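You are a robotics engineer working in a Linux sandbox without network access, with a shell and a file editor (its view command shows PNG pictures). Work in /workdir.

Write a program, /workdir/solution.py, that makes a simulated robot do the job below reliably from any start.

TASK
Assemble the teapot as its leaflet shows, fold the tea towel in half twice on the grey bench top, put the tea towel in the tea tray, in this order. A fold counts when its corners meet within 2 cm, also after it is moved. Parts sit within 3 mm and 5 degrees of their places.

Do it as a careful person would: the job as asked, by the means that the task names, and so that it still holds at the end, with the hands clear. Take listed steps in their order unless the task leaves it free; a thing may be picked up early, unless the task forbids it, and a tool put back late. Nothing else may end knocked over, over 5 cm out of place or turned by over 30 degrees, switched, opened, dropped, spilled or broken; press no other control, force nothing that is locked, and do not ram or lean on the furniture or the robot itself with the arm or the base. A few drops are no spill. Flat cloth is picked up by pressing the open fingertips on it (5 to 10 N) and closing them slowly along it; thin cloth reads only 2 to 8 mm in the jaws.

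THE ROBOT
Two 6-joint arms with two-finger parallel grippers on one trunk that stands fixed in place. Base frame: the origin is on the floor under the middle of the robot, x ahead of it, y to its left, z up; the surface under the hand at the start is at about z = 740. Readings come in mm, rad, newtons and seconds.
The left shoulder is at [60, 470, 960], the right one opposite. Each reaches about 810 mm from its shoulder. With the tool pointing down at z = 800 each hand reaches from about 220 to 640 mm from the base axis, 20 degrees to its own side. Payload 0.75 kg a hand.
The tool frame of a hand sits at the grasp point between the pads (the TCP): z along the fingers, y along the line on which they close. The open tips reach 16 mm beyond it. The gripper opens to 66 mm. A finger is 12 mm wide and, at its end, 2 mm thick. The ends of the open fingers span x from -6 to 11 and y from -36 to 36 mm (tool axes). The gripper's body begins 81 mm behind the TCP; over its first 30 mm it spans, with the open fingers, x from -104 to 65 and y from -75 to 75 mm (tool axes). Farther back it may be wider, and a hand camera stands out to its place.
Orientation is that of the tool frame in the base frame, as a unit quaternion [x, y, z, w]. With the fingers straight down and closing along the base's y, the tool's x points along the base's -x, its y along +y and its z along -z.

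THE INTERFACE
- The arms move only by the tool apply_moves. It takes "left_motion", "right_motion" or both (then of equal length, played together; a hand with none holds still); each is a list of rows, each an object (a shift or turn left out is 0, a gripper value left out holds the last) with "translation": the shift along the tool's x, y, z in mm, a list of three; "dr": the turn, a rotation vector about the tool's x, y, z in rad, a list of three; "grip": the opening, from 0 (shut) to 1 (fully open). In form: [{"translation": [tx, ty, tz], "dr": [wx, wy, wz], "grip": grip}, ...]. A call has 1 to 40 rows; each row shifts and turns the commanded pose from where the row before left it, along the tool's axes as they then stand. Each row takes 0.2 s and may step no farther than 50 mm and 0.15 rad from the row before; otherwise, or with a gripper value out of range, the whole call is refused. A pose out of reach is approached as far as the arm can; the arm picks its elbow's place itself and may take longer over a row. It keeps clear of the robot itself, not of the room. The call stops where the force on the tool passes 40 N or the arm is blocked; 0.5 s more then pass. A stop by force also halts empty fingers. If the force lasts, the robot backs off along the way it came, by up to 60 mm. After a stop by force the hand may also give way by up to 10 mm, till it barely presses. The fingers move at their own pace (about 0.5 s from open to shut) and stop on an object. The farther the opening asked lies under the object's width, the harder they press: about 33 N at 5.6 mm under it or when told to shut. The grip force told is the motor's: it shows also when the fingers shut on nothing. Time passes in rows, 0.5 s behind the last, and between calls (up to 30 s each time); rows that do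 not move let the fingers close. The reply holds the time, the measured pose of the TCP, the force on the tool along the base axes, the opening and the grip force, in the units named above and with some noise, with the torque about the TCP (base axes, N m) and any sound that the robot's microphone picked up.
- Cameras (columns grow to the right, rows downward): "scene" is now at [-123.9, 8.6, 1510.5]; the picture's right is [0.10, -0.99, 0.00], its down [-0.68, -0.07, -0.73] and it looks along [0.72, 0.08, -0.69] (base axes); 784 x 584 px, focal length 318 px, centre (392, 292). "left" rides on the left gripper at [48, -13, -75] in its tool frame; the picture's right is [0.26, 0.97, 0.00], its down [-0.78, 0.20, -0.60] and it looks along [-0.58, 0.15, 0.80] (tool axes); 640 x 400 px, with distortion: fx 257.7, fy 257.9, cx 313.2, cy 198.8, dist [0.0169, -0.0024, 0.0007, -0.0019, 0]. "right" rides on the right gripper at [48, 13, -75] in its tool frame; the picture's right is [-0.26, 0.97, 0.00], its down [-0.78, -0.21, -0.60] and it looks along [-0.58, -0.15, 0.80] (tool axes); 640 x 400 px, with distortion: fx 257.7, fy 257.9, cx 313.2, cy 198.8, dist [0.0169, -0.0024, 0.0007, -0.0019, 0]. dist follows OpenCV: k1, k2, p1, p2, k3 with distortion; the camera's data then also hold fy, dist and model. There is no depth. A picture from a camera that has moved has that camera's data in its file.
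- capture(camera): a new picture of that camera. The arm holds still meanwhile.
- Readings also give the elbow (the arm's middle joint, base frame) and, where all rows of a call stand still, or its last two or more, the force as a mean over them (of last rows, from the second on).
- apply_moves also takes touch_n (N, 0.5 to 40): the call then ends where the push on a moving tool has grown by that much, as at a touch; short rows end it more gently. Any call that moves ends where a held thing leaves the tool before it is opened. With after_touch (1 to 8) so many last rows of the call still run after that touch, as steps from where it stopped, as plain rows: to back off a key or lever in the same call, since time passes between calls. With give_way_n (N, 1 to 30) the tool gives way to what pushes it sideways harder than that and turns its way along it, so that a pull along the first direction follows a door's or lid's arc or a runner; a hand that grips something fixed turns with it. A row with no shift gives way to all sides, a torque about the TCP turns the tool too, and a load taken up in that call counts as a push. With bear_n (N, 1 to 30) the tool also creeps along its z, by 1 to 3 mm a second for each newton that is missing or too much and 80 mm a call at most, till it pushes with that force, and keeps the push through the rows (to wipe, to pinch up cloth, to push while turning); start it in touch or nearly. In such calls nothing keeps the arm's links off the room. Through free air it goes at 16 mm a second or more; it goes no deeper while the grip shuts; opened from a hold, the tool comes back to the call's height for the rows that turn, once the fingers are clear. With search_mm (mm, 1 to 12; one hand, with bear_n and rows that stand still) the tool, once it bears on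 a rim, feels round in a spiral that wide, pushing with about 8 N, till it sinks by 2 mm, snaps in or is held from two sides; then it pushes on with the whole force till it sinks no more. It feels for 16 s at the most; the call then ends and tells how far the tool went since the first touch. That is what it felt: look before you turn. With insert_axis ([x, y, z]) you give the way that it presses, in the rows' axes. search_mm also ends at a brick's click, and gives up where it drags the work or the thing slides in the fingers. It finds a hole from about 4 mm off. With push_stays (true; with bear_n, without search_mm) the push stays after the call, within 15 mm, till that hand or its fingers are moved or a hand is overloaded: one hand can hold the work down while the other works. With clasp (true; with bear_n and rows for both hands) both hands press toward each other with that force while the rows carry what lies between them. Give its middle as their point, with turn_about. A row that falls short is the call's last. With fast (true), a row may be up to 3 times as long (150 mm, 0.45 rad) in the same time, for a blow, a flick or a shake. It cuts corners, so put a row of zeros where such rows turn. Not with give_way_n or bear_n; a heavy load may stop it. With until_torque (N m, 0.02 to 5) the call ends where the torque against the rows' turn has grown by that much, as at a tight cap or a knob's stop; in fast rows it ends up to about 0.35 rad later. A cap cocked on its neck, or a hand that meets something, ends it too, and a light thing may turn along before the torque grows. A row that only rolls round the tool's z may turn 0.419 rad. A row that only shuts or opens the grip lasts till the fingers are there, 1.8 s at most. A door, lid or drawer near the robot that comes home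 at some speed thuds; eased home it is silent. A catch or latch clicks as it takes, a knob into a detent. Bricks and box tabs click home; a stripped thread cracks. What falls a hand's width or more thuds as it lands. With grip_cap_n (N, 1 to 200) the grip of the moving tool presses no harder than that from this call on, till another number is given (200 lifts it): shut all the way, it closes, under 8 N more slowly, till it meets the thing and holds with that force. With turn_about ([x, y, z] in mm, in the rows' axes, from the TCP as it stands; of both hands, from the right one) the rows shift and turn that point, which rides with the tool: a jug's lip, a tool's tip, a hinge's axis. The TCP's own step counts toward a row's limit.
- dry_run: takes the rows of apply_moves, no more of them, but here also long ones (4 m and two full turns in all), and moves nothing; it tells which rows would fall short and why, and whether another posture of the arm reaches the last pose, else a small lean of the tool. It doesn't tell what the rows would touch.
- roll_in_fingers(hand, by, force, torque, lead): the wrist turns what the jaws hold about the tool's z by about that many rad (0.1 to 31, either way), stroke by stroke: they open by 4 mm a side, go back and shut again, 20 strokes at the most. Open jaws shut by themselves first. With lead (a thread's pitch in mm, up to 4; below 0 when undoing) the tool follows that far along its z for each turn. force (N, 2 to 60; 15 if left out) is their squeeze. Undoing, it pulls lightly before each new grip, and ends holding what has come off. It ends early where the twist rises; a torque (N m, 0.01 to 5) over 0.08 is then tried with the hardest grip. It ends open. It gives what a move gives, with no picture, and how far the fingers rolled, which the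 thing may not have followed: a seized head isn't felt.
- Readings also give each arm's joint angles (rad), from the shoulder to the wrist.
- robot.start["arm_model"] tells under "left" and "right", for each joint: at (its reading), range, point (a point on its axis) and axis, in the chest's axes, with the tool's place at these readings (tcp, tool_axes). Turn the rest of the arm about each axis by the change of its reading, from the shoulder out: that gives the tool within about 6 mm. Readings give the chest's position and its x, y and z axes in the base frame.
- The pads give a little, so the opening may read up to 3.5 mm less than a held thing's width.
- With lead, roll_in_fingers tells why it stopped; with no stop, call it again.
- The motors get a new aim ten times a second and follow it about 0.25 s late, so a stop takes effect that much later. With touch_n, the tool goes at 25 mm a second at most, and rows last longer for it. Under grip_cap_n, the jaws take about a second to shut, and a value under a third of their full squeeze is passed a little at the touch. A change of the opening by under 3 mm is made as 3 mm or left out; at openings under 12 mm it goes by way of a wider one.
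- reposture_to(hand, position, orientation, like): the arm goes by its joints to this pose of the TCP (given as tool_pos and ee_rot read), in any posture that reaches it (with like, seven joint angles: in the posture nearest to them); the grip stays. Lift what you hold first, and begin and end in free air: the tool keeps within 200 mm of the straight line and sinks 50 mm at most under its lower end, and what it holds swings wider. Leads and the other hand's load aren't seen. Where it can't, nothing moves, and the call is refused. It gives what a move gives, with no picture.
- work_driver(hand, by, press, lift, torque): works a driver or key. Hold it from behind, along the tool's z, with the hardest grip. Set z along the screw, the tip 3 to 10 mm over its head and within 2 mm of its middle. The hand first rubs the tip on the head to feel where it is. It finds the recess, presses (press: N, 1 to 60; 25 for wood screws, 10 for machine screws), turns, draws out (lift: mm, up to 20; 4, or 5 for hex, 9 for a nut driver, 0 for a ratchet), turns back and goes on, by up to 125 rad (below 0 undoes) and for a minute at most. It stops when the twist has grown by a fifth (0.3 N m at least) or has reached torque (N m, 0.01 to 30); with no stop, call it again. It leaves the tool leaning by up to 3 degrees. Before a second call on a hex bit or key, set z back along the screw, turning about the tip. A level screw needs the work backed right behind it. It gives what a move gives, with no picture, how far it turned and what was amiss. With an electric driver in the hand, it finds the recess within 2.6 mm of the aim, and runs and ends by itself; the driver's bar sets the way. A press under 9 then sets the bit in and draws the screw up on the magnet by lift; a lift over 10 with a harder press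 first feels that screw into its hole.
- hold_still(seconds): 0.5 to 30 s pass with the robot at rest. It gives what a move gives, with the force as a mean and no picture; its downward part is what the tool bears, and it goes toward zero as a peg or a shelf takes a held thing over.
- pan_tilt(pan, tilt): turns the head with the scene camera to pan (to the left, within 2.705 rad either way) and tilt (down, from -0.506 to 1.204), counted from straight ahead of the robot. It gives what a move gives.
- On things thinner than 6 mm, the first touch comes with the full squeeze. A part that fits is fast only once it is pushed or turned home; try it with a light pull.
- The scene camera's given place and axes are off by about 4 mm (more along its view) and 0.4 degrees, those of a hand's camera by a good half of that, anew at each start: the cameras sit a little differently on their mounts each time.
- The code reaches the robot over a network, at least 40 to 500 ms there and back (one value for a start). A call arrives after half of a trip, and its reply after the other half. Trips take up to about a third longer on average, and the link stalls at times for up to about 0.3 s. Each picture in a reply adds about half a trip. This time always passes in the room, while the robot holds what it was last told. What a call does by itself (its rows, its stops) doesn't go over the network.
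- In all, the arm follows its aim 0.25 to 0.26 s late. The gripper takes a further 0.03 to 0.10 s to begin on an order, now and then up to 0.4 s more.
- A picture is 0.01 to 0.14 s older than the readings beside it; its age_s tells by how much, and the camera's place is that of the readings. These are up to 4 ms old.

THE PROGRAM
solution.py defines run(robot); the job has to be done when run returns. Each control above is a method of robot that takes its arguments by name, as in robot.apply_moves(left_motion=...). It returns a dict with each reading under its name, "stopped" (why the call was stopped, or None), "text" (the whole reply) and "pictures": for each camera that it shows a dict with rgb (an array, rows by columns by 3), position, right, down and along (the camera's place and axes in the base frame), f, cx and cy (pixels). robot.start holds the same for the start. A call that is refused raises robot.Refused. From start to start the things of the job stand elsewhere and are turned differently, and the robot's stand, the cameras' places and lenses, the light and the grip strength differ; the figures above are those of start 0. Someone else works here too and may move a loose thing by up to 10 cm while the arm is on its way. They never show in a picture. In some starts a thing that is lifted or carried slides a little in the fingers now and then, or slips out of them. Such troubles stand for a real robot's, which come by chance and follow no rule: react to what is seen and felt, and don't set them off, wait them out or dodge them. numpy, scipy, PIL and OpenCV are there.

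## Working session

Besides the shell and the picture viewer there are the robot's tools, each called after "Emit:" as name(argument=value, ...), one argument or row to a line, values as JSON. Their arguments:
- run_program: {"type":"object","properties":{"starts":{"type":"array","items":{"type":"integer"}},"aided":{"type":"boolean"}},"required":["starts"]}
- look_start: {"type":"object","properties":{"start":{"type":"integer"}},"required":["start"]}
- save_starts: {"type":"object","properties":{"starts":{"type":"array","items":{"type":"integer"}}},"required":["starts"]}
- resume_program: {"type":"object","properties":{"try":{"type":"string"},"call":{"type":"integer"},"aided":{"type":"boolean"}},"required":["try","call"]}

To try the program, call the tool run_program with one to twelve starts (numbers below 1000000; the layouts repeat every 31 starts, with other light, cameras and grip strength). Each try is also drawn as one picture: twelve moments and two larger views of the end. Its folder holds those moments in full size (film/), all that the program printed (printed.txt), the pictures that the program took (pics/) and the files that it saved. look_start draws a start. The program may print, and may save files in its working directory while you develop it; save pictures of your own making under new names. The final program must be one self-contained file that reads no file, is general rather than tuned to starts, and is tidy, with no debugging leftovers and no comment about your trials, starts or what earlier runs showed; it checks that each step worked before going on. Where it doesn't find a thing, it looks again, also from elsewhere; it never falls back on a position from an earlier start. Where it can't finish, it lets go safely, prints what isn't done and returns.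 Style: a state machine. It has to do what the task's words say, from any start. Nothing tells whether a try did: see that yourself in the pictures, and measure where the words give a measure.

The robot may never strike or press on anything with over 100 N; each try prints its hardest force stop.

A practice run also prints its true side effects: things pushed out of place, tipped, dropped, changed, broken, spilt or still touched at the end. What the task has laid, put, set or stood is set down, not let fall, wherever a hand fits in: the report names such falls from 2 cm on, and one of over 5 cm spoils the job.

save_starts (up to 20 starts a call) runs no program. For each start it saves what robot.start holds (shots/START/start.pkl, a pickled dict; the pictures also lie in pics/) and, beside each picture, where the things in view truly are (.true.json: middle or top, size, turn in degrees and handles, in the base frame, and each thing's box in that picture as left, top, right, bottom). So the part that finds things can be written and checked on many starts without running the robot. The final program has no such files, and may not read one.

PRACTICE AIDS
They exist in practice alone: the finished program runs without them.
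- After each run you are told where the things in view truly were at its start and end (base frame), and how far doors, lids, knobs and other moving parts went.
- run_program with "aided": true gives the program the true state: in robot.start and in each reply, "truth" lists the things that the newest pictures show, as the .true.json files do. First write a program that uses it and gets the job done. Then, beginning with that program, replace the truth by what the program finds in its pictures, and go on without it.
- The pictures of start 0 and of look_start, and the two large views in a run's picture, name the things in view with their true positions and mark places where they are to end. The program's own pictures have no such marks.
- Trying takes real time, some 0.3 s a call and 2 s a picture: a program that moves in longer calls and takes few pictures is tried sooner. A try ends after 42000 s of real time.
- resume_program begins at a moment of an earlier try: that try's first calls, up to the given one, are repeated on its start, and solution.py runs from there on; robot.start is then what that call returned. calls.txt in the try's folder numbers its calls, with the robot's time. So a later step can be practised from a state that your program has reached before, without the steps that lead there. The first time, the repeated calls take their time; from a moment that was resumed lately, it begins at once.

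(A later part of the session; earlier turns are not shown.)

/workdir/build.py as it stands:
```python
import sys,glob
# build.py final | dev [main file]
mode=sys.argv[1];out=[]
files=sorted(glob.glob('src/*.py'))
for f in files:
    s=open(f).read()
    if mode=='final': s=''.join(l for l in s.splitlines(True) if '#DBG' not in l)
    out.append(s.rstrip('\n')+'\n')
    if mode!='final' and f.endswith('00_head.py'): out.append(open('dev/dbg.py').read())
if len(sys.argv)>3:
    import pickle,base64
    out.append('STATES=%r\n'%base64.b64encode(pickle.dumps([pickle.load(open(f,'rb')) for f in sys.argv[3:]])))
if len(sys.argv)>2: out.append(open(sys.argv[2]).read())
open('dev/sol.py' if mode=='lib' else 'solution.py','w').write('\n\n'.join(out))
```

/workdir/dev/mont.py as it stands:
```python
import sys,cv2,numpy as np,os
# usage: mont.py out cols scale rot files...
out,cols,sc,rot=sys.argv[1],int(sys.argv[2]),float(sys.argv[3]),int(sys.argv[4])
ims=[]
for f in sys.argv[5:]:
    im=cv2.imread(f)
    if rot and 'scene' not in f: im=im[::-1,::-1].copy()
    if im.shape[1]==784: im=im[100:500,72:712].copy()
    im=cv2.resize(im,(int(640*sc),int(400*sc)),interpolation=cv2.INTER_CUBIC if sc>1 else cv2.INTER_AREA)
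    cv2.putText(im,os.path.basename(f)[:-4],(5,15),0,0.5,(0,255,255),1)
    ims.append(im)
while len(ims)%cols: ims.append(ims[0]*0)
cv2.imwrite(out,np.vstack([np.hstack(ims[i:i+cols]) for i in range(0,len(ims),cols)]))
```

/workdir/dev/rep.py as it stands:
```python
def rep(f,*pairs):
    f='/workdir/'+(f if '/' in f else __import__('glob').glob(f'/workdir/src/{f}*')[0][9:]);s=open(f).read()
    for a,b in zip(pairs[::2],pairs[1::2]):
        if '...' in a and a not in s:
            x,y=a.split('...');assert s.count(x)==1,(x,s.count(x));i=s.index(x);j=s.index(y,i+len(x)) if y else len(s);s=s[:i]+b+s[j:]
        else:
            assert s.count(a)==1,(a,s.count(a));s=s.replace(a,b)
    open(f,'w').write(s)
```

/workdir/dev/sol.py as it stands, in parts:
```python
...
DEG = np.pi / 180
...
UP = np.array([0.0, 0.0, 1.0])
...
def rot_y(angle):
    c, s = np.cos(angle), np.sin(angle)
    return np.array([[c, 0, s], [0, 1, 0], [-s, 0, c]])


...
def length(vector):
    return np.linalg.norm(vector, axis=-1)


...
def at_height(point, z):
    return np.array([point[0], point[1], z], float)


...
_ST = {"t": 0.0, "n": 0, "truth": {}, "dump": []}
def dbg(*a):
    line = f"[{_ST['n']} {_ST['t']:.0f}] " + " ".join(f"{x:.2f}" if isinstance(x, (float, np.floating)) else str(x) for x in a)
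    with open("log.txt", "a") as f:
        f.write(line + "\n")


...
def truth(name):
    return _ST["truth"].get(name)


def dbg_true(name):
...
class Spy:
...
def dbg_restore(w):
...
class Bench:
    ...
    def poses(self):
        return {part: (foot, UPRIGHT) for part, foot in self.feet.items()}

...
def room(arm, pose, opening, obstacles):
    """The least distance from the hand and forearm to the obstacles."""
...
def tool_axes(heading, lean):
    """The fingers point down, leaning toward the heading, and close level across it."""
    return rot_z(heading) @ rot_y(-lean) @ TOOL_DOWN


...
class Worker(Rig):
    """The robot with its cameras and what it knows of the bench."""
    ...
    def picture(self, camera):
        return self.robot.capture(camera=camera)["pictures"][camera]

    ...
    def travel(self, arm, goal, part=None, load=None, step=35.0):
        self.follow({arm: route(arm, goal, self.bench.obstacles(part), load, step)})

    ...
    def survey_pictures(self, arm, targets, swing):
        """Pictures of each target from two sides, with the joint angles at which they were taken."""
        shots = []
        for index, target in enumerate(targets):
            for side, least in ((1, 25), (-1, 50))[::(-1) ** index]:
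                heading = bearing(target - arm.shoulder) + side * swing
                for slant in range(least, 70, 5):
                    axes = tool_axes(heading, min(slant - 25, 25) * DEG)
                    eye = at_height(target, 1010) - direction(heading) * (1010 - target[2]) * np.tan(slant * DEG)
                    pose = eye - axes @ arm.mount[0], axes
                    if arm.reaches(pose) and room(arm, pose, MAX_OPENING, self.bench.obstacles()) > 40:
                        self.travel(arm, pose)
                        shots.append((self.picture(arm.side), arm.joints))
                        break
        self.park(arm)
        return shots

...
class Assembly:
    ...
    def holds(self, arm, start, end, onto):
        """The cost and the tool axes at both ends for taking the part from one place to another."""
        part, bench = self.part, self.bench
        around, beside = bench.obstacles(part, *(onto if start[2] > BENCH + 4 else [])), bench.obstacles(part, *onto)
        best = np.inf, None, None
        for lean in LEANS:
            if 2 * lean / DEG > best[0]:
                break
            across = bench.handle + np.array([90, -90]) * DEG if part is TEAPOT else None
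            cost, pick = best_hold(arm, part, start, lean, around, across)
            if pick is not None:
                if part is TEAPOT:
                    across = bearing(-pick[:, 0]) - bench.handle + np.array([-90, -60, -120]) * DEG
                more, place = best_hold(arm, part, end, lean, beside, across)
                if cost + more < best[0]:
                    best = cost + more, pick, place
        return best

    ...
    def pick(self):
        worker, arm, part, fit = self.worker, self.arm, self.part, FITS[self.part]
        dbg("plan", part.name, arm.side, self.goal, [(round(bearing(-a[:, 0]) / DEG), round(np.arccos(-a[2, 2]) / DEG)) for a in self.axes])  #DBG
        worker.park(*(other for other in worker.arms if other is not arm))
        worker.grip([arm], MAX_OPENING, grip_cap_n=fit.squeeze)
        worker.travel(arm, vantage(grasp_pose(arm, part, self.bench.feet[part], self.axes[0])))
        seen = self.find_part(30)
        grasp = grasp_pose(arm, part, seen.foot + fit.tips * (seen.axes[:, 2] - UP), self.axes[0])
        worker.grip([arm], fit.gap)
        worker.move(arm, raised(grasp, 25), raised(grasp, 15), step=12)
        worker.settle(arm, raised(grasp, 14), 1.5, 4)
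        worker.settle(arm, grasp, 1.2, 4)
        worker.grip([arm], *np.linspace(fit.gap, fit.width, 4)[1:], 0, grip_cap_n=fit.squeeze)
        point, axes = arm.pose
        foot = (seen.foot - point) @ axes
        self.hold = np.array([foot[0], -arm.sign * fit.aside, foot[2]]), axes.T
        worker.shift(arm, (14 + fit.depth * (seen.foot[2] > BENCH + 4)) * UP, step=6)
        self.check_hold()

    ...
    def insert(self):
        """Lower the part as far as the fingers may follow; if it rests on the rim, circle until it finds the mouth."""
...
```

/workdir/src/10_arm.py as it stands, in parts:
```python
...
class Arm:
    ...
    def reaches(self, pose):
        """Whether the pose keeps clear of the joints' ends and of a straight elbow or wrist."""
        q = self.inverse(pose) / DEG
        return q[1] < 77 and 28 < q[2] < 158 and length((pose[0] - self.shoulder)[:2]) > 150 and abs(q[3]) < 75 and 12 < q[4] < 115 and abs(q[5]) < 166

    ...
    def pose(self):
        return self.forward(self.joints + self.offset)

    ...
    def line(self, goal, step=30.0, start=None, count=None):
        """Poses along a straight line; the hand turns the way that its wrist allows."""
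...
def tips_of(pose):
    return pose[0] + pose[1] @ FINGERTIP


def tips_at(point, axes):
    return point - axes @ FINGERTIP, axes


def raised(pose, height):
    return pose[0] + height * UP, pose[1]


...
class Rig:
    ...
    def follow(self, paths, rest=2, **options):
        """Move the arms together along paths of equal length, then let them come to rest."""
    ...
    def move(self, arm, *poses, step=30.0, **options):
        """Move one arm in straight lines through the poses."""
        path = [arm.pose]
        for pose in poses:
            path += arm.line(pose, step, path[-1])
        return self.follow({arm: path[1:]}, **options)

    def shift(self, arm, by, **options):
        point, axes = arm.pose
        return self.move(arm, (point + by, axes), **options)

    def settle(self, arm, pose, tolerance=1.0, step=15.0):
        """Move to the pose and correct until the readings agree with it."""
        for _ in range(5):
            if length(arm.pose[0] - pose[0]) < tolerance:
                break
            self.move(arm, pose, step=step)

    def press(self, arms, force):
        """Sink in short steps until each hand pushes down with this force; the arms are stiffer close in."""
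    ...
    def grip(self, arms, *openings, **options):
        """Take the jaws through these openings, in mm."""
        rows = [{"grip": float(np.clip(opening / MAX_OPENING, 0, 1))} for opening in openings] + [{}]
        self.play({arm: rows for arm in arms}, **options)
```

```bash
cd /workdir && cat > /tmp/e.py <<'EOF'
import sys;sys.path.insert(0,'dev')
from rep import rep
rep('10','> 150 and','> 165 and')
rep('70','''                    if arm.reaches(pose) and room(''','''                    clear_of_arm = length((eye - arm.shoulder)[:2]) > 165
                    if clear_of_arm and arm.reaches(pose) and room(''')
rep('75','''        self.hold = np.array([foot[0], -arm.sign * fit.aside, foot[2]]), axes.T
''','''        swing = np.cross(UP, seen.axes[:, 2]) @ axes[:, 1]
        self.hold = np.array([foot[0], -arm.sign * fit.aside, foot[2]]), rot_y(swing) @ axes.T
''','np.array([-90, -60, -120])','np.array([-120, -135])')
EOF
python /tmp/e.py; cat > dev/cl.py <<'EOF'
def T(w,cam='scene'):
    w.picture(cam);return np.array(truth('towel')['own_corners'])
def tip_pose(p,axes,z=0): return tips_at(at_height(p,741+z+6*abs(axes[2,0])),axes)
def pinch(w,poses,gap,force=6):
    arms=list(poses);w.grip(arms,gap,grip_cap_n=200)
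    for a in arms:
        w.travel(a,raised(poses[a],30));w.settle(a,raised(poses[a],5),2,6)
    w.press(arms,force);dbg('pressed',[(tips_of(a.pose)-tips_of(poses[a]),a.force) for a in arms])
    w.grip(arms,*np.arange(gap-4,11,-4),0,0);dbg('shut',[a.opening for a in arms])
def snap(w,cam,name):
    from PIL import Image
    im=w.picture(cam)['rgb'];Image.fromarray(im if cam=='scene' else im[::-1,::-1]).save(f"s{_ST['n']:03d}_{name}.png");dbg(name,dbg_true('towel'))
def both(w,goals,count,**k): w.follow({a:a.line(g,count=count) for a,g in goals.items()},**k)
EOF
cat > dev/c1.py <<'EOF'
def run(robot):
    w=Worker(Spy(robot));dbg_restore(w);a=w.right
    for gap,out,head,off in((22,5,-45,0),(34,5,-45,0),(26,4,90,10),(38,4,90,10)):
        c=T(w);ax=tool_axes(head*DEG,0);inw=ax[:,1]*np.sign(ax[0,1]);p=c[0]+inw*(gap/2-out)+[0,off,0];pose=tip_pose(p,ax)
        dbg('TRIAL',gap,head,c[0]);pinch(w,{a:pose},gap);snap(w,'right','shut')
        w.move(a,(pose[0]+inw*50+60*UP,ax),step=8);dbg('tips',tips_of(a.pose),a.opening);snap(w,'right','up')
        w.move(a,(pose[0]-inw*0+3*UP,ax),step=8);w.grip([a],12,gap);w.shift(a,40*UP,step=8);w.grip([a],66);snap(w,'right','down')
EOF
cat dev/cl.py dev/c1.py > /tmp/main.py; ls runs/014_start25/state*; python build.py dev /tmp/main.py runs/014_start25/state349.pkl
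```

```text
runs/014_start25/state349.pkl
runs/014_start25/state96.pkl
```

Emit:
resume_program(
  try="014_start25",
  call=348,
  aided=true,
)

```text
start 25: the program ran to its end; ended at 796 s after 91 calls; force stops 0; side effects: none; picture: runs/015_start25/film.png
truly, at the start (base frame, mm): teapot warmer base middle [428.0, 413.0, 746.0], turned -87.0 degrees; candle dish middle [589.0, -254.0, 746.0], turned -119.0 degrees; tealight middle [590.0, -155.0, 748.0], turned 68.0 degrees; warmer ring middle [579.0, 463.0, 762.0], turned 78.0 degrees; enamel teapot middle [278.0, 435.0, 786.0], turned -85.0 degrees; tea strainer middle [454.0, 564.0, 773.0], turned -144.0 degrees; teapot lid middle [713.0, -420.0, 756.0], turned 56.0 degrees; tea towel middle [439.0, 104.0, 741.0], its own corners [[289.0, -99.0, 741.0], [570.0, -104.0, 741.0], [582.0, 299.0, 741.0], [301.0, 303.0, 743.0]], 100% lying open; grey bench top top [550.0, 100.0, 740.0], turned -90.0 degrees; tray top [373.0, -267.0, 746.0], turned -100.0 degrees; teapot leaflet middle [766.0, 300.0, 873.0], turned -88.0 degrees
truly, at the end (base frame, mm): teapot warmer base middle [428.0, 413.0, 746.0], turned -87.0 degrees; warmer ring middle [427.0, 413.0, 768.0], turned 71.0 degrees; enamel teapot middle [428.0, 414.0, 831.0], turned -90.0 degrees; tea strainer middle [428.0, 414.0, 855.0], turned 149.0 degrees; teapot lid middle [429.0, 414.0, 897.0], turned 152.0 degrees; tea towel middle [409.0, 55.0, 742.0], its own corners [[265.0, -128.0, 741.0], [533.0, -146.0, 741.0], [542.0, 256.0, 741.0], [261.0, 233.0, 743.0]], 97% lying open; grey bench top top [550.0, 100.0, 740.0], turned -90.0 degrees; tray top [373.0, -267.0, 746.0], turned -100.0 degrees; tea tray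 middle [373.0, -267.0, 749.0], turned -100.0 degrees
```

```bash
cd /workdir && cut -c1-75 runs/015_start25/log.txt; python dev/mont.py /tmp/m.png 3 .8 0 runs/015_start25/s0*.png
```

```text
[1 649] TRIAL 22 -45 [289. -97. 741.]
[9 664] pressed [(array([1.6, 1.1, 0. ]), array([-0.6, -0.9,  7.7]))]
[10 666] shut [0.0]
[11 666] shut TRUE [[293, -91, 740], [557, -117, 741], [576, 285, 741], [29
[12 669] tips [327.2 -58.9 795.7] 0.00
[13 669] up TRUE [[282, -103, 741], [557, -117, 741], [576, 285, 741], [295
[18 677] down TRUE [[282, -103, 742], [557, -117, 741], [576, 285, 741], [2
[19 677] TRIAL 34 -45 [ 282. -103.  742.]
[37 701] pressed [(array([ 3.9,  4. , -0.5]), array([-1.3, -2.9,  8.3]))]
[38 704] shut [1.8]
[39 704] shut TRUE [[301, -94, 763], [547, -128, 741], [570, 275, 741], [28
[40 708] tips [320.8 -65.2 784.2] 1.80
[41 708] up TRUE [[326, -70, 806], [544, -130, 741], [569, 272, 741], [288,
[46 716] down TRUE [[271, -111, 756], [540, -137, 741], [564, 266, 741], [2
[47 716] TRIAL 26 90 [ 271. -111.  756.]
[54 730] pressed [(array([-0.3,  1.1,  0.1]), array([-0.1, -0.7,  6.1]))]
[55 737] shut [8.8]
[56 737] shut TRUE [[275, -111, 745], [540, -137, 741], [564, 266, 741], [2
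[57 741] tips [ 329.8 -104.7  795.4] 1.80
[58 741] up TRUE [[330, -111, 797], [549, -137, 741], [559, 266, 741], [278
[63 749] down TRUE [[271, -122, 742], [546, -137, 741], [559, 266, 741], [2
[64 749] TRIAL 38 90 [ 271. -122.  742.]
[82 773] pressed [(array([2.8, 5.5, 0.4]), array([-0.1, -1.2,  8.3]))]
[83 780] shut [4.2]
[84 780] shut TRUE [[286, -120, 740], [534, -145, 741], [551, 258, 741], [2
[85 784] tips [ 332.1 -118.1  787.7] 2.40
[86 784] up TRUE [[331, -133, 787], [543, -145, 741], [541, 258, 741], [261
[91 796] down TRUE [[265, -128, 741], [533, -146, 741], [542, 256, 741], [2
```

View /tmp/m.png

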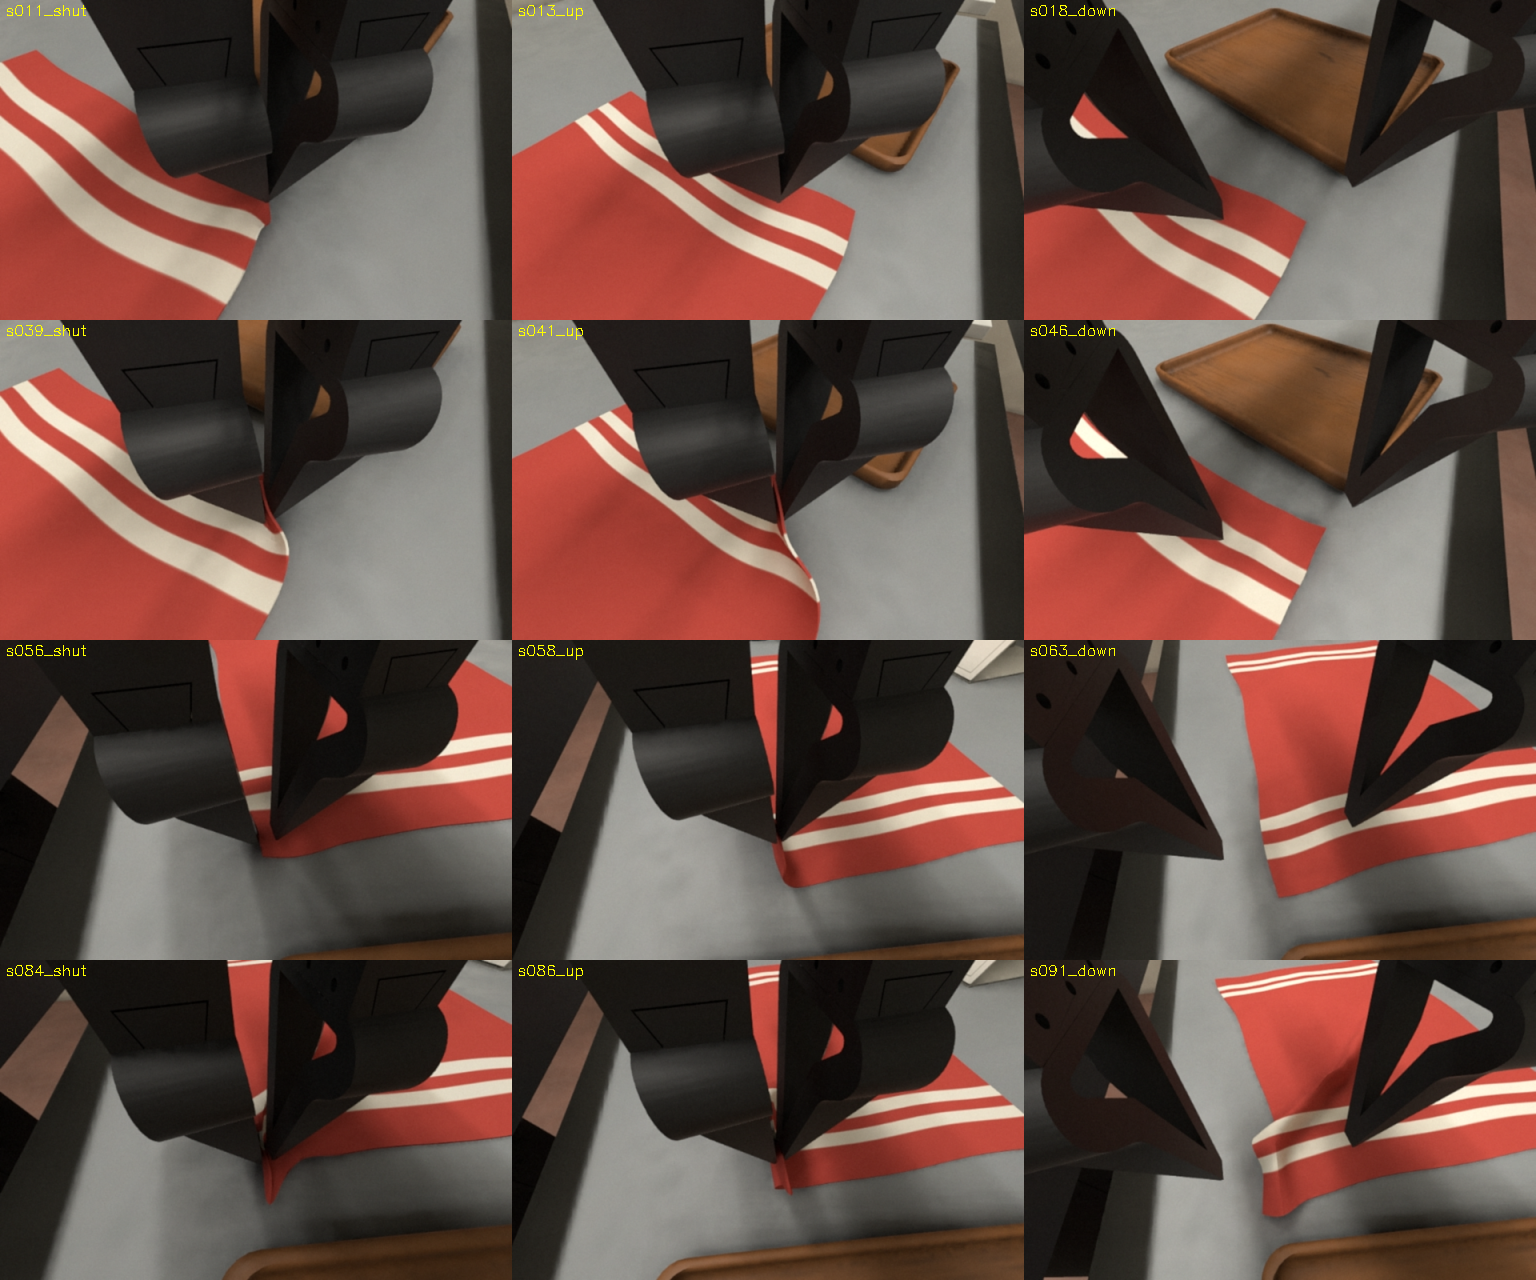

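```bash
cd /workdir && wc -l src/*.py dev/*.py build.py && cat src/00_head.py src/10_arm.py
```

```text
    61 src/00_head.py
   211 src/10_arm.py
   130 src/20_view.py
   203 src/30_parts.py
    65 src/40_calib.py
   145 src/50_bench.py
    39 src/60_grasp.py
   108 src/70_worker.py
   231 src/75_assembly.py
    13 dev/asm.py
   168 dev/ba.py
     7 dev/c1.py
    18 dev/cal_t.py
    17 dev/cal_u.py
    23 dev/cam.py
    13 dev/cl.py
    51 dev/cloth1.py
    24 dev/col.py
     9 dev/crop.py
    79 dev/dbg.py
    24 dev/errfit.py
    29 dev/fing1.py
    89 dev/fing2.py
    28 dev/fit_t.py
    10 dev/hold_s.py
    15 dev/hold_t.py
    22 dev/kin.py
    22 dev/kin2.py
    26 dev/kin3.py
    22 dev/kin4.py
    30 dev/lib0.py
    58 dev/lib1.py
    13 dev/mark.py
    22 dev/mark_t.py
    13 dev/mont.py
    21 dev/ov.py
    74 dev/prof.py
     8 dev/rep.py
    10 dev/scan_t.py
    14 dev/seat_t.py
    10 dev/sheet.py
  1286 dev/sol.py
    11 dev/stiff.py
    28 dev/survey0.py
    21 dev/vw.py
    14 build.py
  3535 total
"""Assemble the teapot, fold the tea towel twice and lay it in the tea tray.

Lengths are in mm and angles in rad, in the robot's base frame unless said otherwise.
"""
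from collections import namedtuple

import cv2
import numpy as np
from scipy.optimize import least_squares
from scipy.spatial import cKDTree
from scipy.spatial.transform import Rotation

DEG = np.pi / 180
BENCH = 740.0
UP = np.array([0.0, 0.0, 1.0])


class StepFailed(Exception):
    """A step did not come out as it should."""


def rot(vector):
    return Rotation.from_rotvec(vector).as_matrix()


def rot_y(angle):
    c, s = np.cos(angle), np.sin(angle)
    return np.array([[c, 0, s], [0, 1, 0], [-s, 0, c]])


def rot_z(angle):
    c, s = np.cos(angle), np.sin(angle)
    return np.array([[c, -s, 0], [s, c, 0], [0, 0, 1]])


def rotvec(matrix):
    return Rotation.from_matrix(matrix).as_rotvec()


def length(vector):
    return np.linalg.norm(vector, axis=-1)


def unit(vector):
    return vector / (length(vector)[..., None] + 1e-12)


def at_height(point, z):
    return np.array([point[0], point[1], z], float)


def bearing(vector):
    return np.arctan2(vector[1], vector[0])


def direction(angle):
    return np.array([np.cos(angle), np.sin(angle), 0.0])


def wrap(angle, period=2 * np.pi):
    return (angle + period / 2) % period - period / 2
# ---------------------------------------------------------------- arms

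UPPER_ARM, FOREARM, HAND = 305.85, 300.0, 199.7
MAX_OPENING = 66.0
FINGERTIP = np.array([3.5, 0.0, 16.0])
TOOL_DOWN = np.diag([-1.0, 1.0, -1.0])
CAMERA_MOUNT = {"left": ([47.72, -12.53, -76.33], [-0.5437, -0.4186, 1.2640]),
                "right": ([48.93, 12.48, -74.88], [-0.4482, -0.5821, 1.7588])}


class Arm:
    """Kinematics, calibration and friction state of one arm. A pose is (point, axes)."""

    def __init__(self, side):
        self.side = side
        self.sign = 1 if side == "left" else -1
        self.shoulder = self.given_shoulder = np.array([60.0, 470.0 * self.sign, 960.0])
        self.stand = np.eye(3)      # how the arm is tilted on its shoulder
        self.mount = (np.array(CAMERA_MOUNT[side][0]), rot(CAMERA_MOUNT[side][1]))
        self.joints = np.zeros(6)   # as the motors read them
        self.offset = np.zeros(6)   # true angle minus reading
        self.slack = np.zeros(6)    # where each aim stands in its friction band, -1 to 1
        self.opening = MAX_OPENING
        self.force = np.zeros(3)

    def chain(self, q):
        """Elbow, wrist, TCP and tool axes at the joint angles q."""
        upper = self.stand @ rot_z(q[0]) @ rot_y(q[1])
        fore = upper @ rot_y(q[2])
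        axes = fore @ rot_z(q[3]) @ rot_y(q[4]) @ rot_z(q[5])
        elbow = self.shoulder + UPPER_ARM * upper[:, 2]
        wrist = elbow + FOREARM * fore[:, 2]
        return elbow, wrist, wrist + HAND * axes[:, 2], axes

    def forward(self, q):
        return self.chain(q)[2:]

    def inverse(self, pose):
        return self.angles((pose[0] - self.shoulder) @ self.stand, self.stand.T @ pose[1])

    @staticmethod
    def angles(point, axes):
        """The joint angles for a pose given in the shoulder's frame."""
        wrist = point - HAND * axes[:, 2]
        cosine = (wrist @ wrist - UPPER_ARM ** 2 - FOREARM ** 2) / (2 * UPPER_ARM * FOREARM)
        elbow = np.arccos(np.clip(cosine, -1, 1))
        waist = bearing(wrist)
        shoulder = (np.arctan2(length(wrist[:2]), wrist[2])
                    - np.arctan2(FOREARM * np.sin(elbow), UPPER_ARM + FOREARM * np.cos(elbow)))
        rest = (rot_z(waist) @ rot_y(shoulder + elbow)).T @ axes
        twist = wrap(np.arctan2(rest[1, 2], rest[0, 2]), np.pi)
        rest = rot_z(-twist) @ rest
        return np.array([waist, shoulder, elbow, twist,
                         np.arctan2(rest[0, 2], rest[2, 2]), np.arctan2(rest[1, 0], rest[1, 1])])

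    def reaches(self, pose):
        """Whether the pose keeps clear of the joints' ends and of a straight elbow or wrist."""
        q = self.inverse(pose) / DEG
        return q[1] < 77 and 28 < q[2] < 158 and length((pose[0] - self.shoulder)[:2]) > 165 and abs(q[3]) < 75 and 12 < q[4] < 115 and abs(q[5]) < 166

    @property
    def pose(self):
        return self.forward(self.joints + self.offset)

    def facing(self, point, lean=0.0, roll=0.0):
        """Tool axes pointing down at a point, leaning away from the shoulder."""
        return rot_z(bearing(point - self.shoulder)) @ rot_y(-lean) @ rot_z(roll) @ TOOL_DOWN

    @staticmethod
    def friction(q):
        """Sag under gravity and half the width of the friction band, for each joint."""
        fore, hand = np.sin(q[1] + q[2]), np.sin(q[1] + q[2] + q[4])
        load = np.sin(q[1]) + 0.76 * fore + 0.19 * hand
        sag = np.array([0, 14.2 * load, 9.2 * fore, 0, 5.2 * hand, 0])
        band = np.array([2.2, 4.3 + 6.6 * abs(load), 5.5, 2.1, 2.6, 2.1])
        return sag / 1000, band / 1000

    def aim(self, q, slack):
        sag, band = self.friction(q)
        return q - sag + slack * band

    def aims(self, path):
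        """Joint aims that take the tool along the path, beginning with the present aim."""
        q, slack = self.joints, self.slack
        aims = [self.aim(q, slack)]
        for index, pose in enumerate(path):
            goal = self.inverse(pose) - self.offset
            ahead = np.clip(slack + (goal - q) / 0.0005, -1, 1)
            if index == 0:
                aims.append(self.aim(q, slack + 0.8 * (ahead - slack)))
            q, slack = goal, ahead
            aims.append(self.aim(q, slack))
        return np.array(aims)

    def read(self, reply, aim=None):
        """Take in the readings, and work out where the last aim stands in the friction band."""
        side = self.side
        axes = Rotation.from_quat(reply[side + "_ee_rot"]).as_matrix()
        self.joints = self.angles(reply[side + "_tool_pos"] - self.given_shoulder, axes)
        self.opening = reply[side + "_gripper_width"]
        self.force = np.array(reply[side + "_ft_force"])
        if aim is not None:
            sag, band = self.friction(self.joints)
            self.slack = np.clip((aim - self.joints + sag) / band, -1, 1)

    def line(self, goal, step=30.0, start=None, count=None):
        """Poses along a straight line; the hand turns the way that its wrist allows."""
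        point, axes = start = start or self.pose
        change = self.inverse(goal) - self.inverse(start)
        yaw = rotvec(goal[1] @ axes.T)[2]
        yaw += 2 * np.pi * np.round((change[0] - change[5] - yaw) / (2 * np.pi))
        rest = rotvec(rot_z(-yaw) @ goal[1] @ axes.T)
        turn = abs(yaw) + length(rest)
        count = count or int(np.ceil(max(length(goal[0] - point) / step, turn / min(0.12, step / 150), 1)))
        return [(point + (goal[0] - point) * t, rot_z(yaw * t) @ rot(rest * t) @ axes)
                for t in np.arange(1, count + 1) / count]


def tips_of(pose):
    return pose[0] + pose[1] @ FINGERTIP


def tips_at(point, axes):
    return point - axes @ FINGERTIP, axes


def raised(pose, height):
    return pose[0] + height * UP, pose[1]


def rows_between(poses):
    return [{"translation": (a[1].T @ (b[0] - a[0])).tolist(), "dr": rotvec(a[1].T @ b[1]).tolist()}
            for a, b in zip(poses, poses[1:])]


class Rig:
    """The robot's motions, in true poses."""

    def __init__(self, robot):
        self.robot = robot
        self.left, self.right = self.arms = Arm("left"), Arm("right")
        for arm in self.arms:
            arm.read(robot.start)

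    def play(self, rows, aims=None, **options):
        """One call of apply_moves. Returns whether it ended at a touch that was asked for."""
        reply = self.robot.apply_moves(**{arm.side + "_motion": rows[arm] for arm in rows}, **options)
        dbg_reply(reply, rows, options)  #DBG
        stopped = reply["stopped"]
        for arm in self.arms:
            arm.read(reply, (aims or {}).get(arm))
            if stopped and arm in rows:
                arm.read(reply, arm.joints)
        if stopped and "as much as was asked" not in stopped:
            raise StepFailed(stopped)
        return bool(stopped)

    def follow(self, paths, rest=2, **options):
        """Move the arms together along paths of equal length, then let them come to rest."""
        aims = {arm: arm.aims(path) for arm, path in paths.items()}
        parts = 1
        for arm in aims:
            rows = rows_between([arm.forward(q) for q in aims[arm]])
            parts = np.maximum(parts, [max(length(np.array(row["translation"])) / 46,
                                           length(np.array(row["dr"])) / 0.14) for row in rows])
        rows = {}
        for arm, coarse in aims.items():
            fine = [coarse[0]]
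            for a, b, n in zip(coarse, coarse[1:], np.ceil(parts).astype(int)):
                fine += [a + (b - a) * (k + 1) / n for k in range(n)]
            aims[arm] = fine[1:] + fine[-1:] * rest
            rows[arm] = rows_between([arm.forward(q) for q in fine]) + [{}] * rest
        for first in range(0, len(rows[arm]), 40):
            batch = slice(first, first + 40)
            if self.play({arm: rows[arm][batch] for arm in rows},
                         {arm: aims[arm][batch][-1] for arm in rows}, **options):
                return True
        return False

    def move(self, arm, *poses, step=30.0, **options):
        """Move one arm in straight lines through the poses."""
        path = [arm.pose]
        for pose in poses:
            path += arm.line(pose, step, path[-1])
        return self.follow({arm: path[1:]}, **options)

    def shift(self, arm, by, **options):
        point, axes = arm.pose
        return self.move(arm, (point + by, axes), **options)

    def settle(self, arm, pose, tolerance=1.0, step=15.0):
        """Move to the pose and correct until the readings agree with it."""
        for _ in range(5):
            if length(arm.pose[0] - pose[0]) < tolerance:
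                break
            self.move(arm, pose, step=step)

    def press(self, arms, force):
        """Sink in short steps until each hand pushes down with this force; the arms are stiffer close in."""
        for _ in range(14):
            steps = {arm: -UP * max(length((arm.pose[0] - arm.shoulder)[:2]) / 280, 1.2)
                     for arm in arms if arm.force[2] < force}
            if not steps:
                return
            self.play({arm: [{"translation": (step @ arm.pose[1]).tolist()}, {}, {}] for arm, step in steps.items()})
        raise StepFailed("the fingers found nothing to press on")

    def grip(self, arms, *openings, **options):
        """Take the jaws through these openings, in mm."""
        rows = [{"grip": float(np.clip(opening / MAX_OPENING, 0, 1))} for opening in openings] + [{}]
        self.play({arm: rows for arm in arms}, **options)
```

```bash
cd /workdir && cat src/20_view.py src/50_bench.py
```

```text
# ---------------------------------------------------------------- pictures

# A finger's edges as the hand camera sees them, and its hull; y counts outward from its pad.
FINGER_EDGES = np.array([[[7.3, 0.0, 15.6], [1.3, -0.1, 15.5]],
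                         [[-1.8, 0.2, 12.5], [-22.26, 5.91, -43.5]],
                         [[9.44, 2.83, 13.5], [15.83, 16.83, -18.5]]])
FINGER_HULLS = [np.array([[9.3, 0, 15.6], [-0.7, 0, 15.6], [9.3, 2.5, 15.6], [-28, 7, -58], [19, 24, -35],
                          [5, 34, -62]]),
                np.array([[19, 8, -31], [21, 23, -33], [17, 34, -35], [8, 44, -46], [-25, 60, -66], [-25, 20, -66]])]


def on_fingers(points, opening):
    """Points of one finger, placed on both in the tool frame."""
    return [(points + [0, opening / 2, 0]) * [1, sign, 1] for sign in (1, -1)]


class View:
    """A picture with the pose of its camera; a hand's picture follows that arm's calibration."""

    def __init__(self, picture, arm=None, joints=None):
        self.rgb = picture["rgb"]
        self.focal = np.array([picture["f"], picture.get("fy", picture["f"])])
        self.centre = np.array([picture["cx"], picture["cy"]])
        self.distortion = np.array(picture.get("dist", np.zeros(5)), float)
        self.arm = arm
        hidden = np.pad(np.zeros(np.subtract(self.rgb.shape[:2], 2), np.uint8), 1, constant_values=1)
        if arm:
            self.joints = arm.joints if joints is None else joints
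            self.follow_arm()
            for hull in FINGER_HULLS:
                for points in on_fingers(hull, arm.opening):
                    pixels = self.lens((points - arm.mount[0]) @ arm.mount[1]).astype(np.int32)
                    cv2.fillConvexPoly(hidden, cv2.convexHull(pixels), 1)
        else:
            axes = np.column_stack([picture[key] for key in ("right", "down", "along")])
            self.given = np.array(picture["position"], float), rot(rotvec(axes))
            self.correct(np.zeros(6))
        self.clear = cv2.dilate(hidden, np.ones((9, 9))) == 0
        self.smooth = cv2.GaussianBlur(self.rgb.astype(np.float32) + 25, (0, 0), 0.7)
        self.tone = np.log(self.smooth)
        slope = cv2.Sobel(self.tone, -1, 1, 0) + 1j * cv2.Sobel(self.tone, -1, 0, 1)
        # The direction across the edges at each pixel, as a complex number with its angle doubled.
        self.grain = (slope ** 2).sum(2) / ((abs(slope) ** 2).sum(2) + 0.05)
        # Lightness, red over green and green over blue, each against the bare bench.
        self.colour = (self.tone - self.bench_tone()) @ np.float32([[1 / 3, 1, 0], [1 / 3, -1, 1], [1 / 3, 0, -1]])

    def follow_arm(self):
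        point, axes = self.tool = self.arm.forward(self.joints + self.arm.offset)
        self.eye, self.axes = point + axes @ self.arm.mount[0], axes @ self.arm.mount[1]

    def correct(self, error):
        """Shift and turn the scene camera from its given pose, along its own axes."""
        point, axes = self.given
        self.error, self.eye, self.axes = error, point + axes @ error[:3], axes @ rot(error[3:])

    def lens(self, points):
        """Pixels of points given in the camera's frame."""
        k1, k2, p1, p2, _ = self.distortion
        x, y = np.moveaxis(points[..., :2] / np.maximum(points[..., 2:], 1), -1, 0)
        r2 = np.minimum(x * x + y * y, 4)
        gain = 1 + k1 * r2 + k2 * r2 * r2 + np.clip(2 * p1 * y + 2 * p2 * x, -0.1, 0.1)
        return np.stack([x * gain + p2 * r2, y * gain + p1 * r2], -1) * self.focal + self.centre

    def project(self, points):
        return self.lens((points - self.eye) @ self.axes)

    def cast(self, pixel, z):
        """The point at height z that a pixel shows."""
        ideal = cv2.undistortPoints(((pixel - self.centre) / self.focal).reshape(1, 1, 2), np.eye(3), self.distortion)
        ray = self.axes @ np.append(ideal, 1)
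        return self.eye + ray * (z - self.eye[2]) / min(ray[2], -0.05)

    def sample(self, image, pixels):
        x, y = np.moveaxis(np.rint(pixels).astype(int), -1, 0)
        return image[np.clip(y, 0, image.shape[0] - 1), np.clip(x, 0, image.shape[1] - 1)]

    def shows(self, points):
        return self.sample(self.clear, self.project(points))

    def bench_tone(self):
        pixels = self.project(np.mgrid[260:880:10, -480:560:10, BENCH:BENCH + 1].reshape(3, -1).T)
        tones = self.sample(self.tone, pixels[self.sample(self.clear, pixels)])
        grey = tones[abs(tones[:, 0] - tones[:, 1] - 0.05) < 0.2]
        return np.median(grey if len(grey) > 20 else self.tone[self.clear], axis=0)

    def nearest_edges(self, pixels, normals, reach):
        """How far along each normal the likeliest edge lies, and its weight from 0 to 1."""
        steps = np.arange(-reach - 1, reach + 1.01, 0.5)
        shades = 0
        for side in (-1, 0, 1):
            spots = (pixels + side * normals[:, ::-1] * [1, -1])[:, None] + normals[:, None] * steps[:, None]
            shades += cv2.remap(self.smooth, spots.astype(np.float32), None, cv2.INTER_CUBIC,
                                borderMode=cv2.BORDER_REPLICATE)
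        slope = length((shades[:, 2:] - shades[:, :-2]) / shades.mean(1, keepdims=True))
        before, peak, after, steps = slope[:, :-2], slope[:, 1:-1], slope[:, 2:], steps[2:-2]
        merit = np.sqrt(peak) * ((peak >= before) & (peak > after)) * np.exp(-(steps / reach) ** 2)
        best = np.arange(len(pixels)), merit.argmax(1)
        fine = 0.25 * (after - before)[best] / ((2 * peak - before - after)[best] + 1e-9)
        return steps[best[1]] + np.clip(fine, -0.5, 0.5), np.minimum(peak[best] / 0.1, 1) * (merit[best] > 0)


def normals_of(pixels, ahead):
    return unit((ahead - pixels)[:, ::-1] * [1, -1])


def calibrate_mount(arm, pictures):
    """Find where the camera sits on the hand from the fingers, which stay put in all its pictures."""
    view = View({**pictures[0], "rgb": np.mean([picture["rgb"] for picture in pictures], axis=0)}, arm)
    start, end = np.concatenate(on_fingers(FINGER_EDGES, arm.opening)).transpose(1, 0, 2)
    shares = np.linspace(0, 1, 14)[:, None, None]
    points, ahead = [(start + (end - start) * t).reshape(-1, 3) for t in (shares, shares + 0.01)]
    place, axes = arm.mount

    def mount(change):
        return place + 2 * change[:3], rot(0.25 * DEG * change[3:]) @ axes

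    def project(spots, change):
        return view.lens((spots - mount(change)[0]) @ mount(change)[1])

    change = np.zeros(6)
    for reach in (22, 10, 4, 2):
        pixels = project(points, change)
        normals = normals_of(pixels, project(ahead, change))
        gaps, weights = view.nearest_edges(pixels, normals, reach)
        weights *= ((pixels > 3) & (pixels < np.array(view.rgb.shape[1::-1]) - 4)).all(1)
        change = least_squares(
            lambda c: np.append((((project(points, c) - pixels) * normals).sum(1) - gaps) * weights, 0.3 * c),
            change, loss="soft_l1", f_scale=0.15 * reach).x
    dbg("mount", arm.side, change, np.median(abs(gaps)))  #DBG
    arm.mount = mount(change)
# ---------------------------------------------------------------- what stands on the bench

RED, WOOD = (-0.21, 0.77, 0.09), (-0.31, 0.34, 0.33)
TOWEL_SIZE = np.array([282.0, 402.0])
CLOTH = 1.0
TRAY_FLOOR = BENCH + 6
SQUARE = np.array([[-1, -1, 1], [1, -1, 1], [1, 1, 1], [-1, 1, 1]])
TOWEL_SHAPE = SQUARE * [*TOWEL_SIZE / 2, 2]
TRAY_SHAPE = SQUARE * [132, 101, 14]
LEAFLET_SHAPE = np.array([[0, -210, 0], [125, -210, 265], [125, 210, 265], [0, 210, 0]])
# The teapot's handle and spout: distance from its axis toward the handle, and height.
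HANDLE = np.array([(68, 68), (80, 70), (93, 62), (95, 45), (90, 30), (75, 24)])
SPOUT = np.array([(-73, 32), (-81, 50), (-88, 68), (-95, 81)])
# Boxes round the hand: x from and to, half width beyond the half opening, z from and to.
FINGER_BOXES = [(-7, 12, 9, 0, 16), (-14, 17, 18, -20, 0), (-30, 22, 35, -81, -20)]
BODY_BOX = (-104, 65, 75, -200, -81)
FOREARM_RADIUS = 45
DECK = np.mgrid[172:173, -700:701:25, BENCH:900:30].reshape(3, -1).T


def likeness(view, colour):
    return np.exp(-(((view.colour - colour) / [0.6, 0.22, 0.16]) ** 2).sum(2))


def along_sides(corners, count):
    shares = ((np.arange(count) + 0.5) / count)[:, None, None]
    return (corners + (np.roll(corners, -1, 0) - corners) * shares).reshape(-1, 3)


def inset(corners, point):
    """How far a point lies inside a convex outline whose corners run anticlockwise."""
    inward = np.cross(UP, unit(np.roll(corners, -1, 0) - corners))
    return ((point - corners) * inward).sum(1).min()


def fit_rectangle(view, image, shape):
    """Where on the bench the shape has the image high inside and low outside: corners and contrast."""
    rim = along_sides(shape, 10)
    inward = np.tile(unit(np.roll(shape, 1, 0) - shape), (10, 1))
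    trials = np.mgrid[250:830:30, -720:721:30, -85:90:10].reshape(3, -1).T
    for margin in (30, 12, 6, 4):
        turns = np.array([rot_z(yaw * DEG).T for yaw in trials[:, 2]])
        places = (trials * [1, 1, 0] + BENCH * UP)[:, None]
        inner, outer = [view.sample(image, view.project(places + (rim + inward * side) @ turns))
                        for side in (margin, -margin)]
        contrast = (inner - outer).mean(1)
        best = contrast.argmax()
        trials = trials[best] + np.mgrid[-4:5, -4:5, -4:5].reshape(3, -1).T * [1, 1, 0.3] * margin / 4
    return places[best] + shape @ turns[best], contrast[best]


def handle_bearing(view, foot):
    angles = np.arange(0, 360, 2) * DEG
    match = 0
    for line, colour in ((HANDLE, GREEN), (SPOUT, CREAM)):
        points = np.array([foot + line[:, :1] * direction(angle) + line[:, 1:] * UP for angle in angles])
        beside = ~TEAPOT.hides(points.reshape(-1, 3) - foot + 150 * unit(points.reshape(-1, 3) - view.eye),
                               view.eye - foot).reshape(len(angles), -1)
        match += ((view.sample(likeness(view, colour), view.project(points)) - 0.3) * beside).sum(1)
    return angles[(match + np.roll(match, 1) + np.roll(match, -1)).argmax()]


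def surface(part, handle=0.0):
    """Points all over a part, in its own frame."""
    circle = np.array([direction(angle) for angle in np.arange(0, 360, 20) * DEG])
    points = [r * circle + z * UP for r, z in part.section[:part.section[:, 1].argmax() + 1]] + [[part.height * UP]]
    if part is TEAPOT:
        points += [[(r + 7 * np.sign(r)) * direction(handle) + (z + 7) * UP for r, z in (*HANDLE, *SPOUT)]]
    return np.concatenate(points)


class Bench:
    """Where things were last seen, and how much room they leave."""

    def __init__(self):
        self.feet = {}
        self.handle = 0.0
        self.towel = self.tray = self.leaflet = None

    @property
    def poses(self):
        return {part: (foot, UPRIGHT) for part, foot in self.feet.items()}

    def read_flat_things(self, view):
        paper = np.clip(view.colour[..., 0] / 0.25, 0, 1)
        cloth = cv2.morphologyEx(likeness(view, RED), cv2.MORPH_CLOSE, np.ones((15, 15)))
        for name, image, shape in (("towel", cloth, TOWEL_SHAPE), ("tray", likeness(view, WOOD), TRAY_SHAPE),
                                   ("leaflet", paper, LEAFLET_SHAPE)):
            corners, contrast = fit_rectangle(view, image, shape)
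            dbg(name, corners.mean(0), bearing(corners[3] - corners[0]) / DEG, contrast)  #DBG
            if contrast > 0.2:
                setattr(self, name, corners)

    def on_top(self, point):
        """The point put on the bench, the flat towel or the tray's floor, whichever is there."""
        return at_height(point, TRAY_FLOOR if inset(self.tray, point) > 0 else BENCH + CLOTH * (inset(self.towel, point) > 0))

    def open_spots(self, clearance, *without):
        """Points on the bare bench or well inside the flat towel, so far from every thing."""
        near = cKDTree(self.obstacles(*without)[:, :2])
        return [self.on_top(spot) for spot in np.mgrid[290:620:30, -600:601:30, BENCH:BENCH + 1].reshape(3, -1).T
                if abs(inset(self.towel, spot)) > 45 and inset(self.tray, spot) < 0
                and near.query(spot[:2])[0] > clearance]

    def obstacles(self, *without):
        low, high = self.leaflet[[0, 3]], self.leaflet[[1, 2]]
        points = [DECK, along_sides(self.tray, 12) + 4 * UP]
        points += [along_sides(low + (high - low) * share, 15)[::2] for share in np.linspace(0, 1, 12)]
        points += [along_sides(self.leaflet, 15)]
        points += [foot + surface(part, self.handle) for part, foot in self.feet.items() if part not in without]
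        return np.concatenate(points)


def room(arm, pose, opening, obstacles):
    """The least distance from the hand and forearm to the obstacles."""
    points = (obstacles - pose[0]) @ pose[1]
    boxes = [(x0, x1, y + opening / 2, z0, z1) for x0, x1, y, z0, z1 in FINGER_BOXES] + [BODY_BOX]
    gaps = [length(points - np.clip(points, (x0, -y, z0), (x1, y, z1))).min() for x0, x1, y, z0, z1 in boxes]
    elbow, wrist = arm.chain(arm.inverse(pose))[:2]
    shares = np.clip((obstacles - elbow) @ (wrist - elbow) / FOREARM ** 2, 0, 1)
    return min(*gaps, length(obstacles - elbow - shares[:, None] * (wrist - elbow)).min() - FOREARM_RADIUS)


def tool_axes(heading, lean):
    """The fingers point down, leaning toward the heading, and close level across it."""
    return rot_z(heading) @ rot_y(-lean) @ TOOL_DOWN


def route(arm, goal, obstacles, load=None, step=30.0):
    """A path to the goal that rises only as far as needed. load: points of a held thing, in the tool frame."""
    near = cKDTree(obstacles)

    def free(pose):
        return (room(arm, pose, arm.opening, obstacles) > 18
                and (load is None or near.query(pose[0] + load @ pose[1].T)[0].min() > 15))

    line = [arm.pose] + arm.line(goal, step)
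    lifts = np.array([next((lift for lift in range(0, 300, 15) if free(raised(pose, lift))), 300) for pose in line])
    lifts = np.minimum(np.maximum.accumulate(lifts), np.maximum.accumulate(lifts[::-1])[::-1])
    lifts = np.max([lifts, np.append(lifts[1:], 0), np.append(0, lifts[:-1])], axis=0)
    path = line[:1]
    for pose in [*map(raised, line, lifts), goal]:
        if length(pose[0] - path[-1][0]) > 0 or pose[1] is not path[-1][1]:
            path += arm.line(pose, 1.4 * step, path[-1])
    return path[1:]
```

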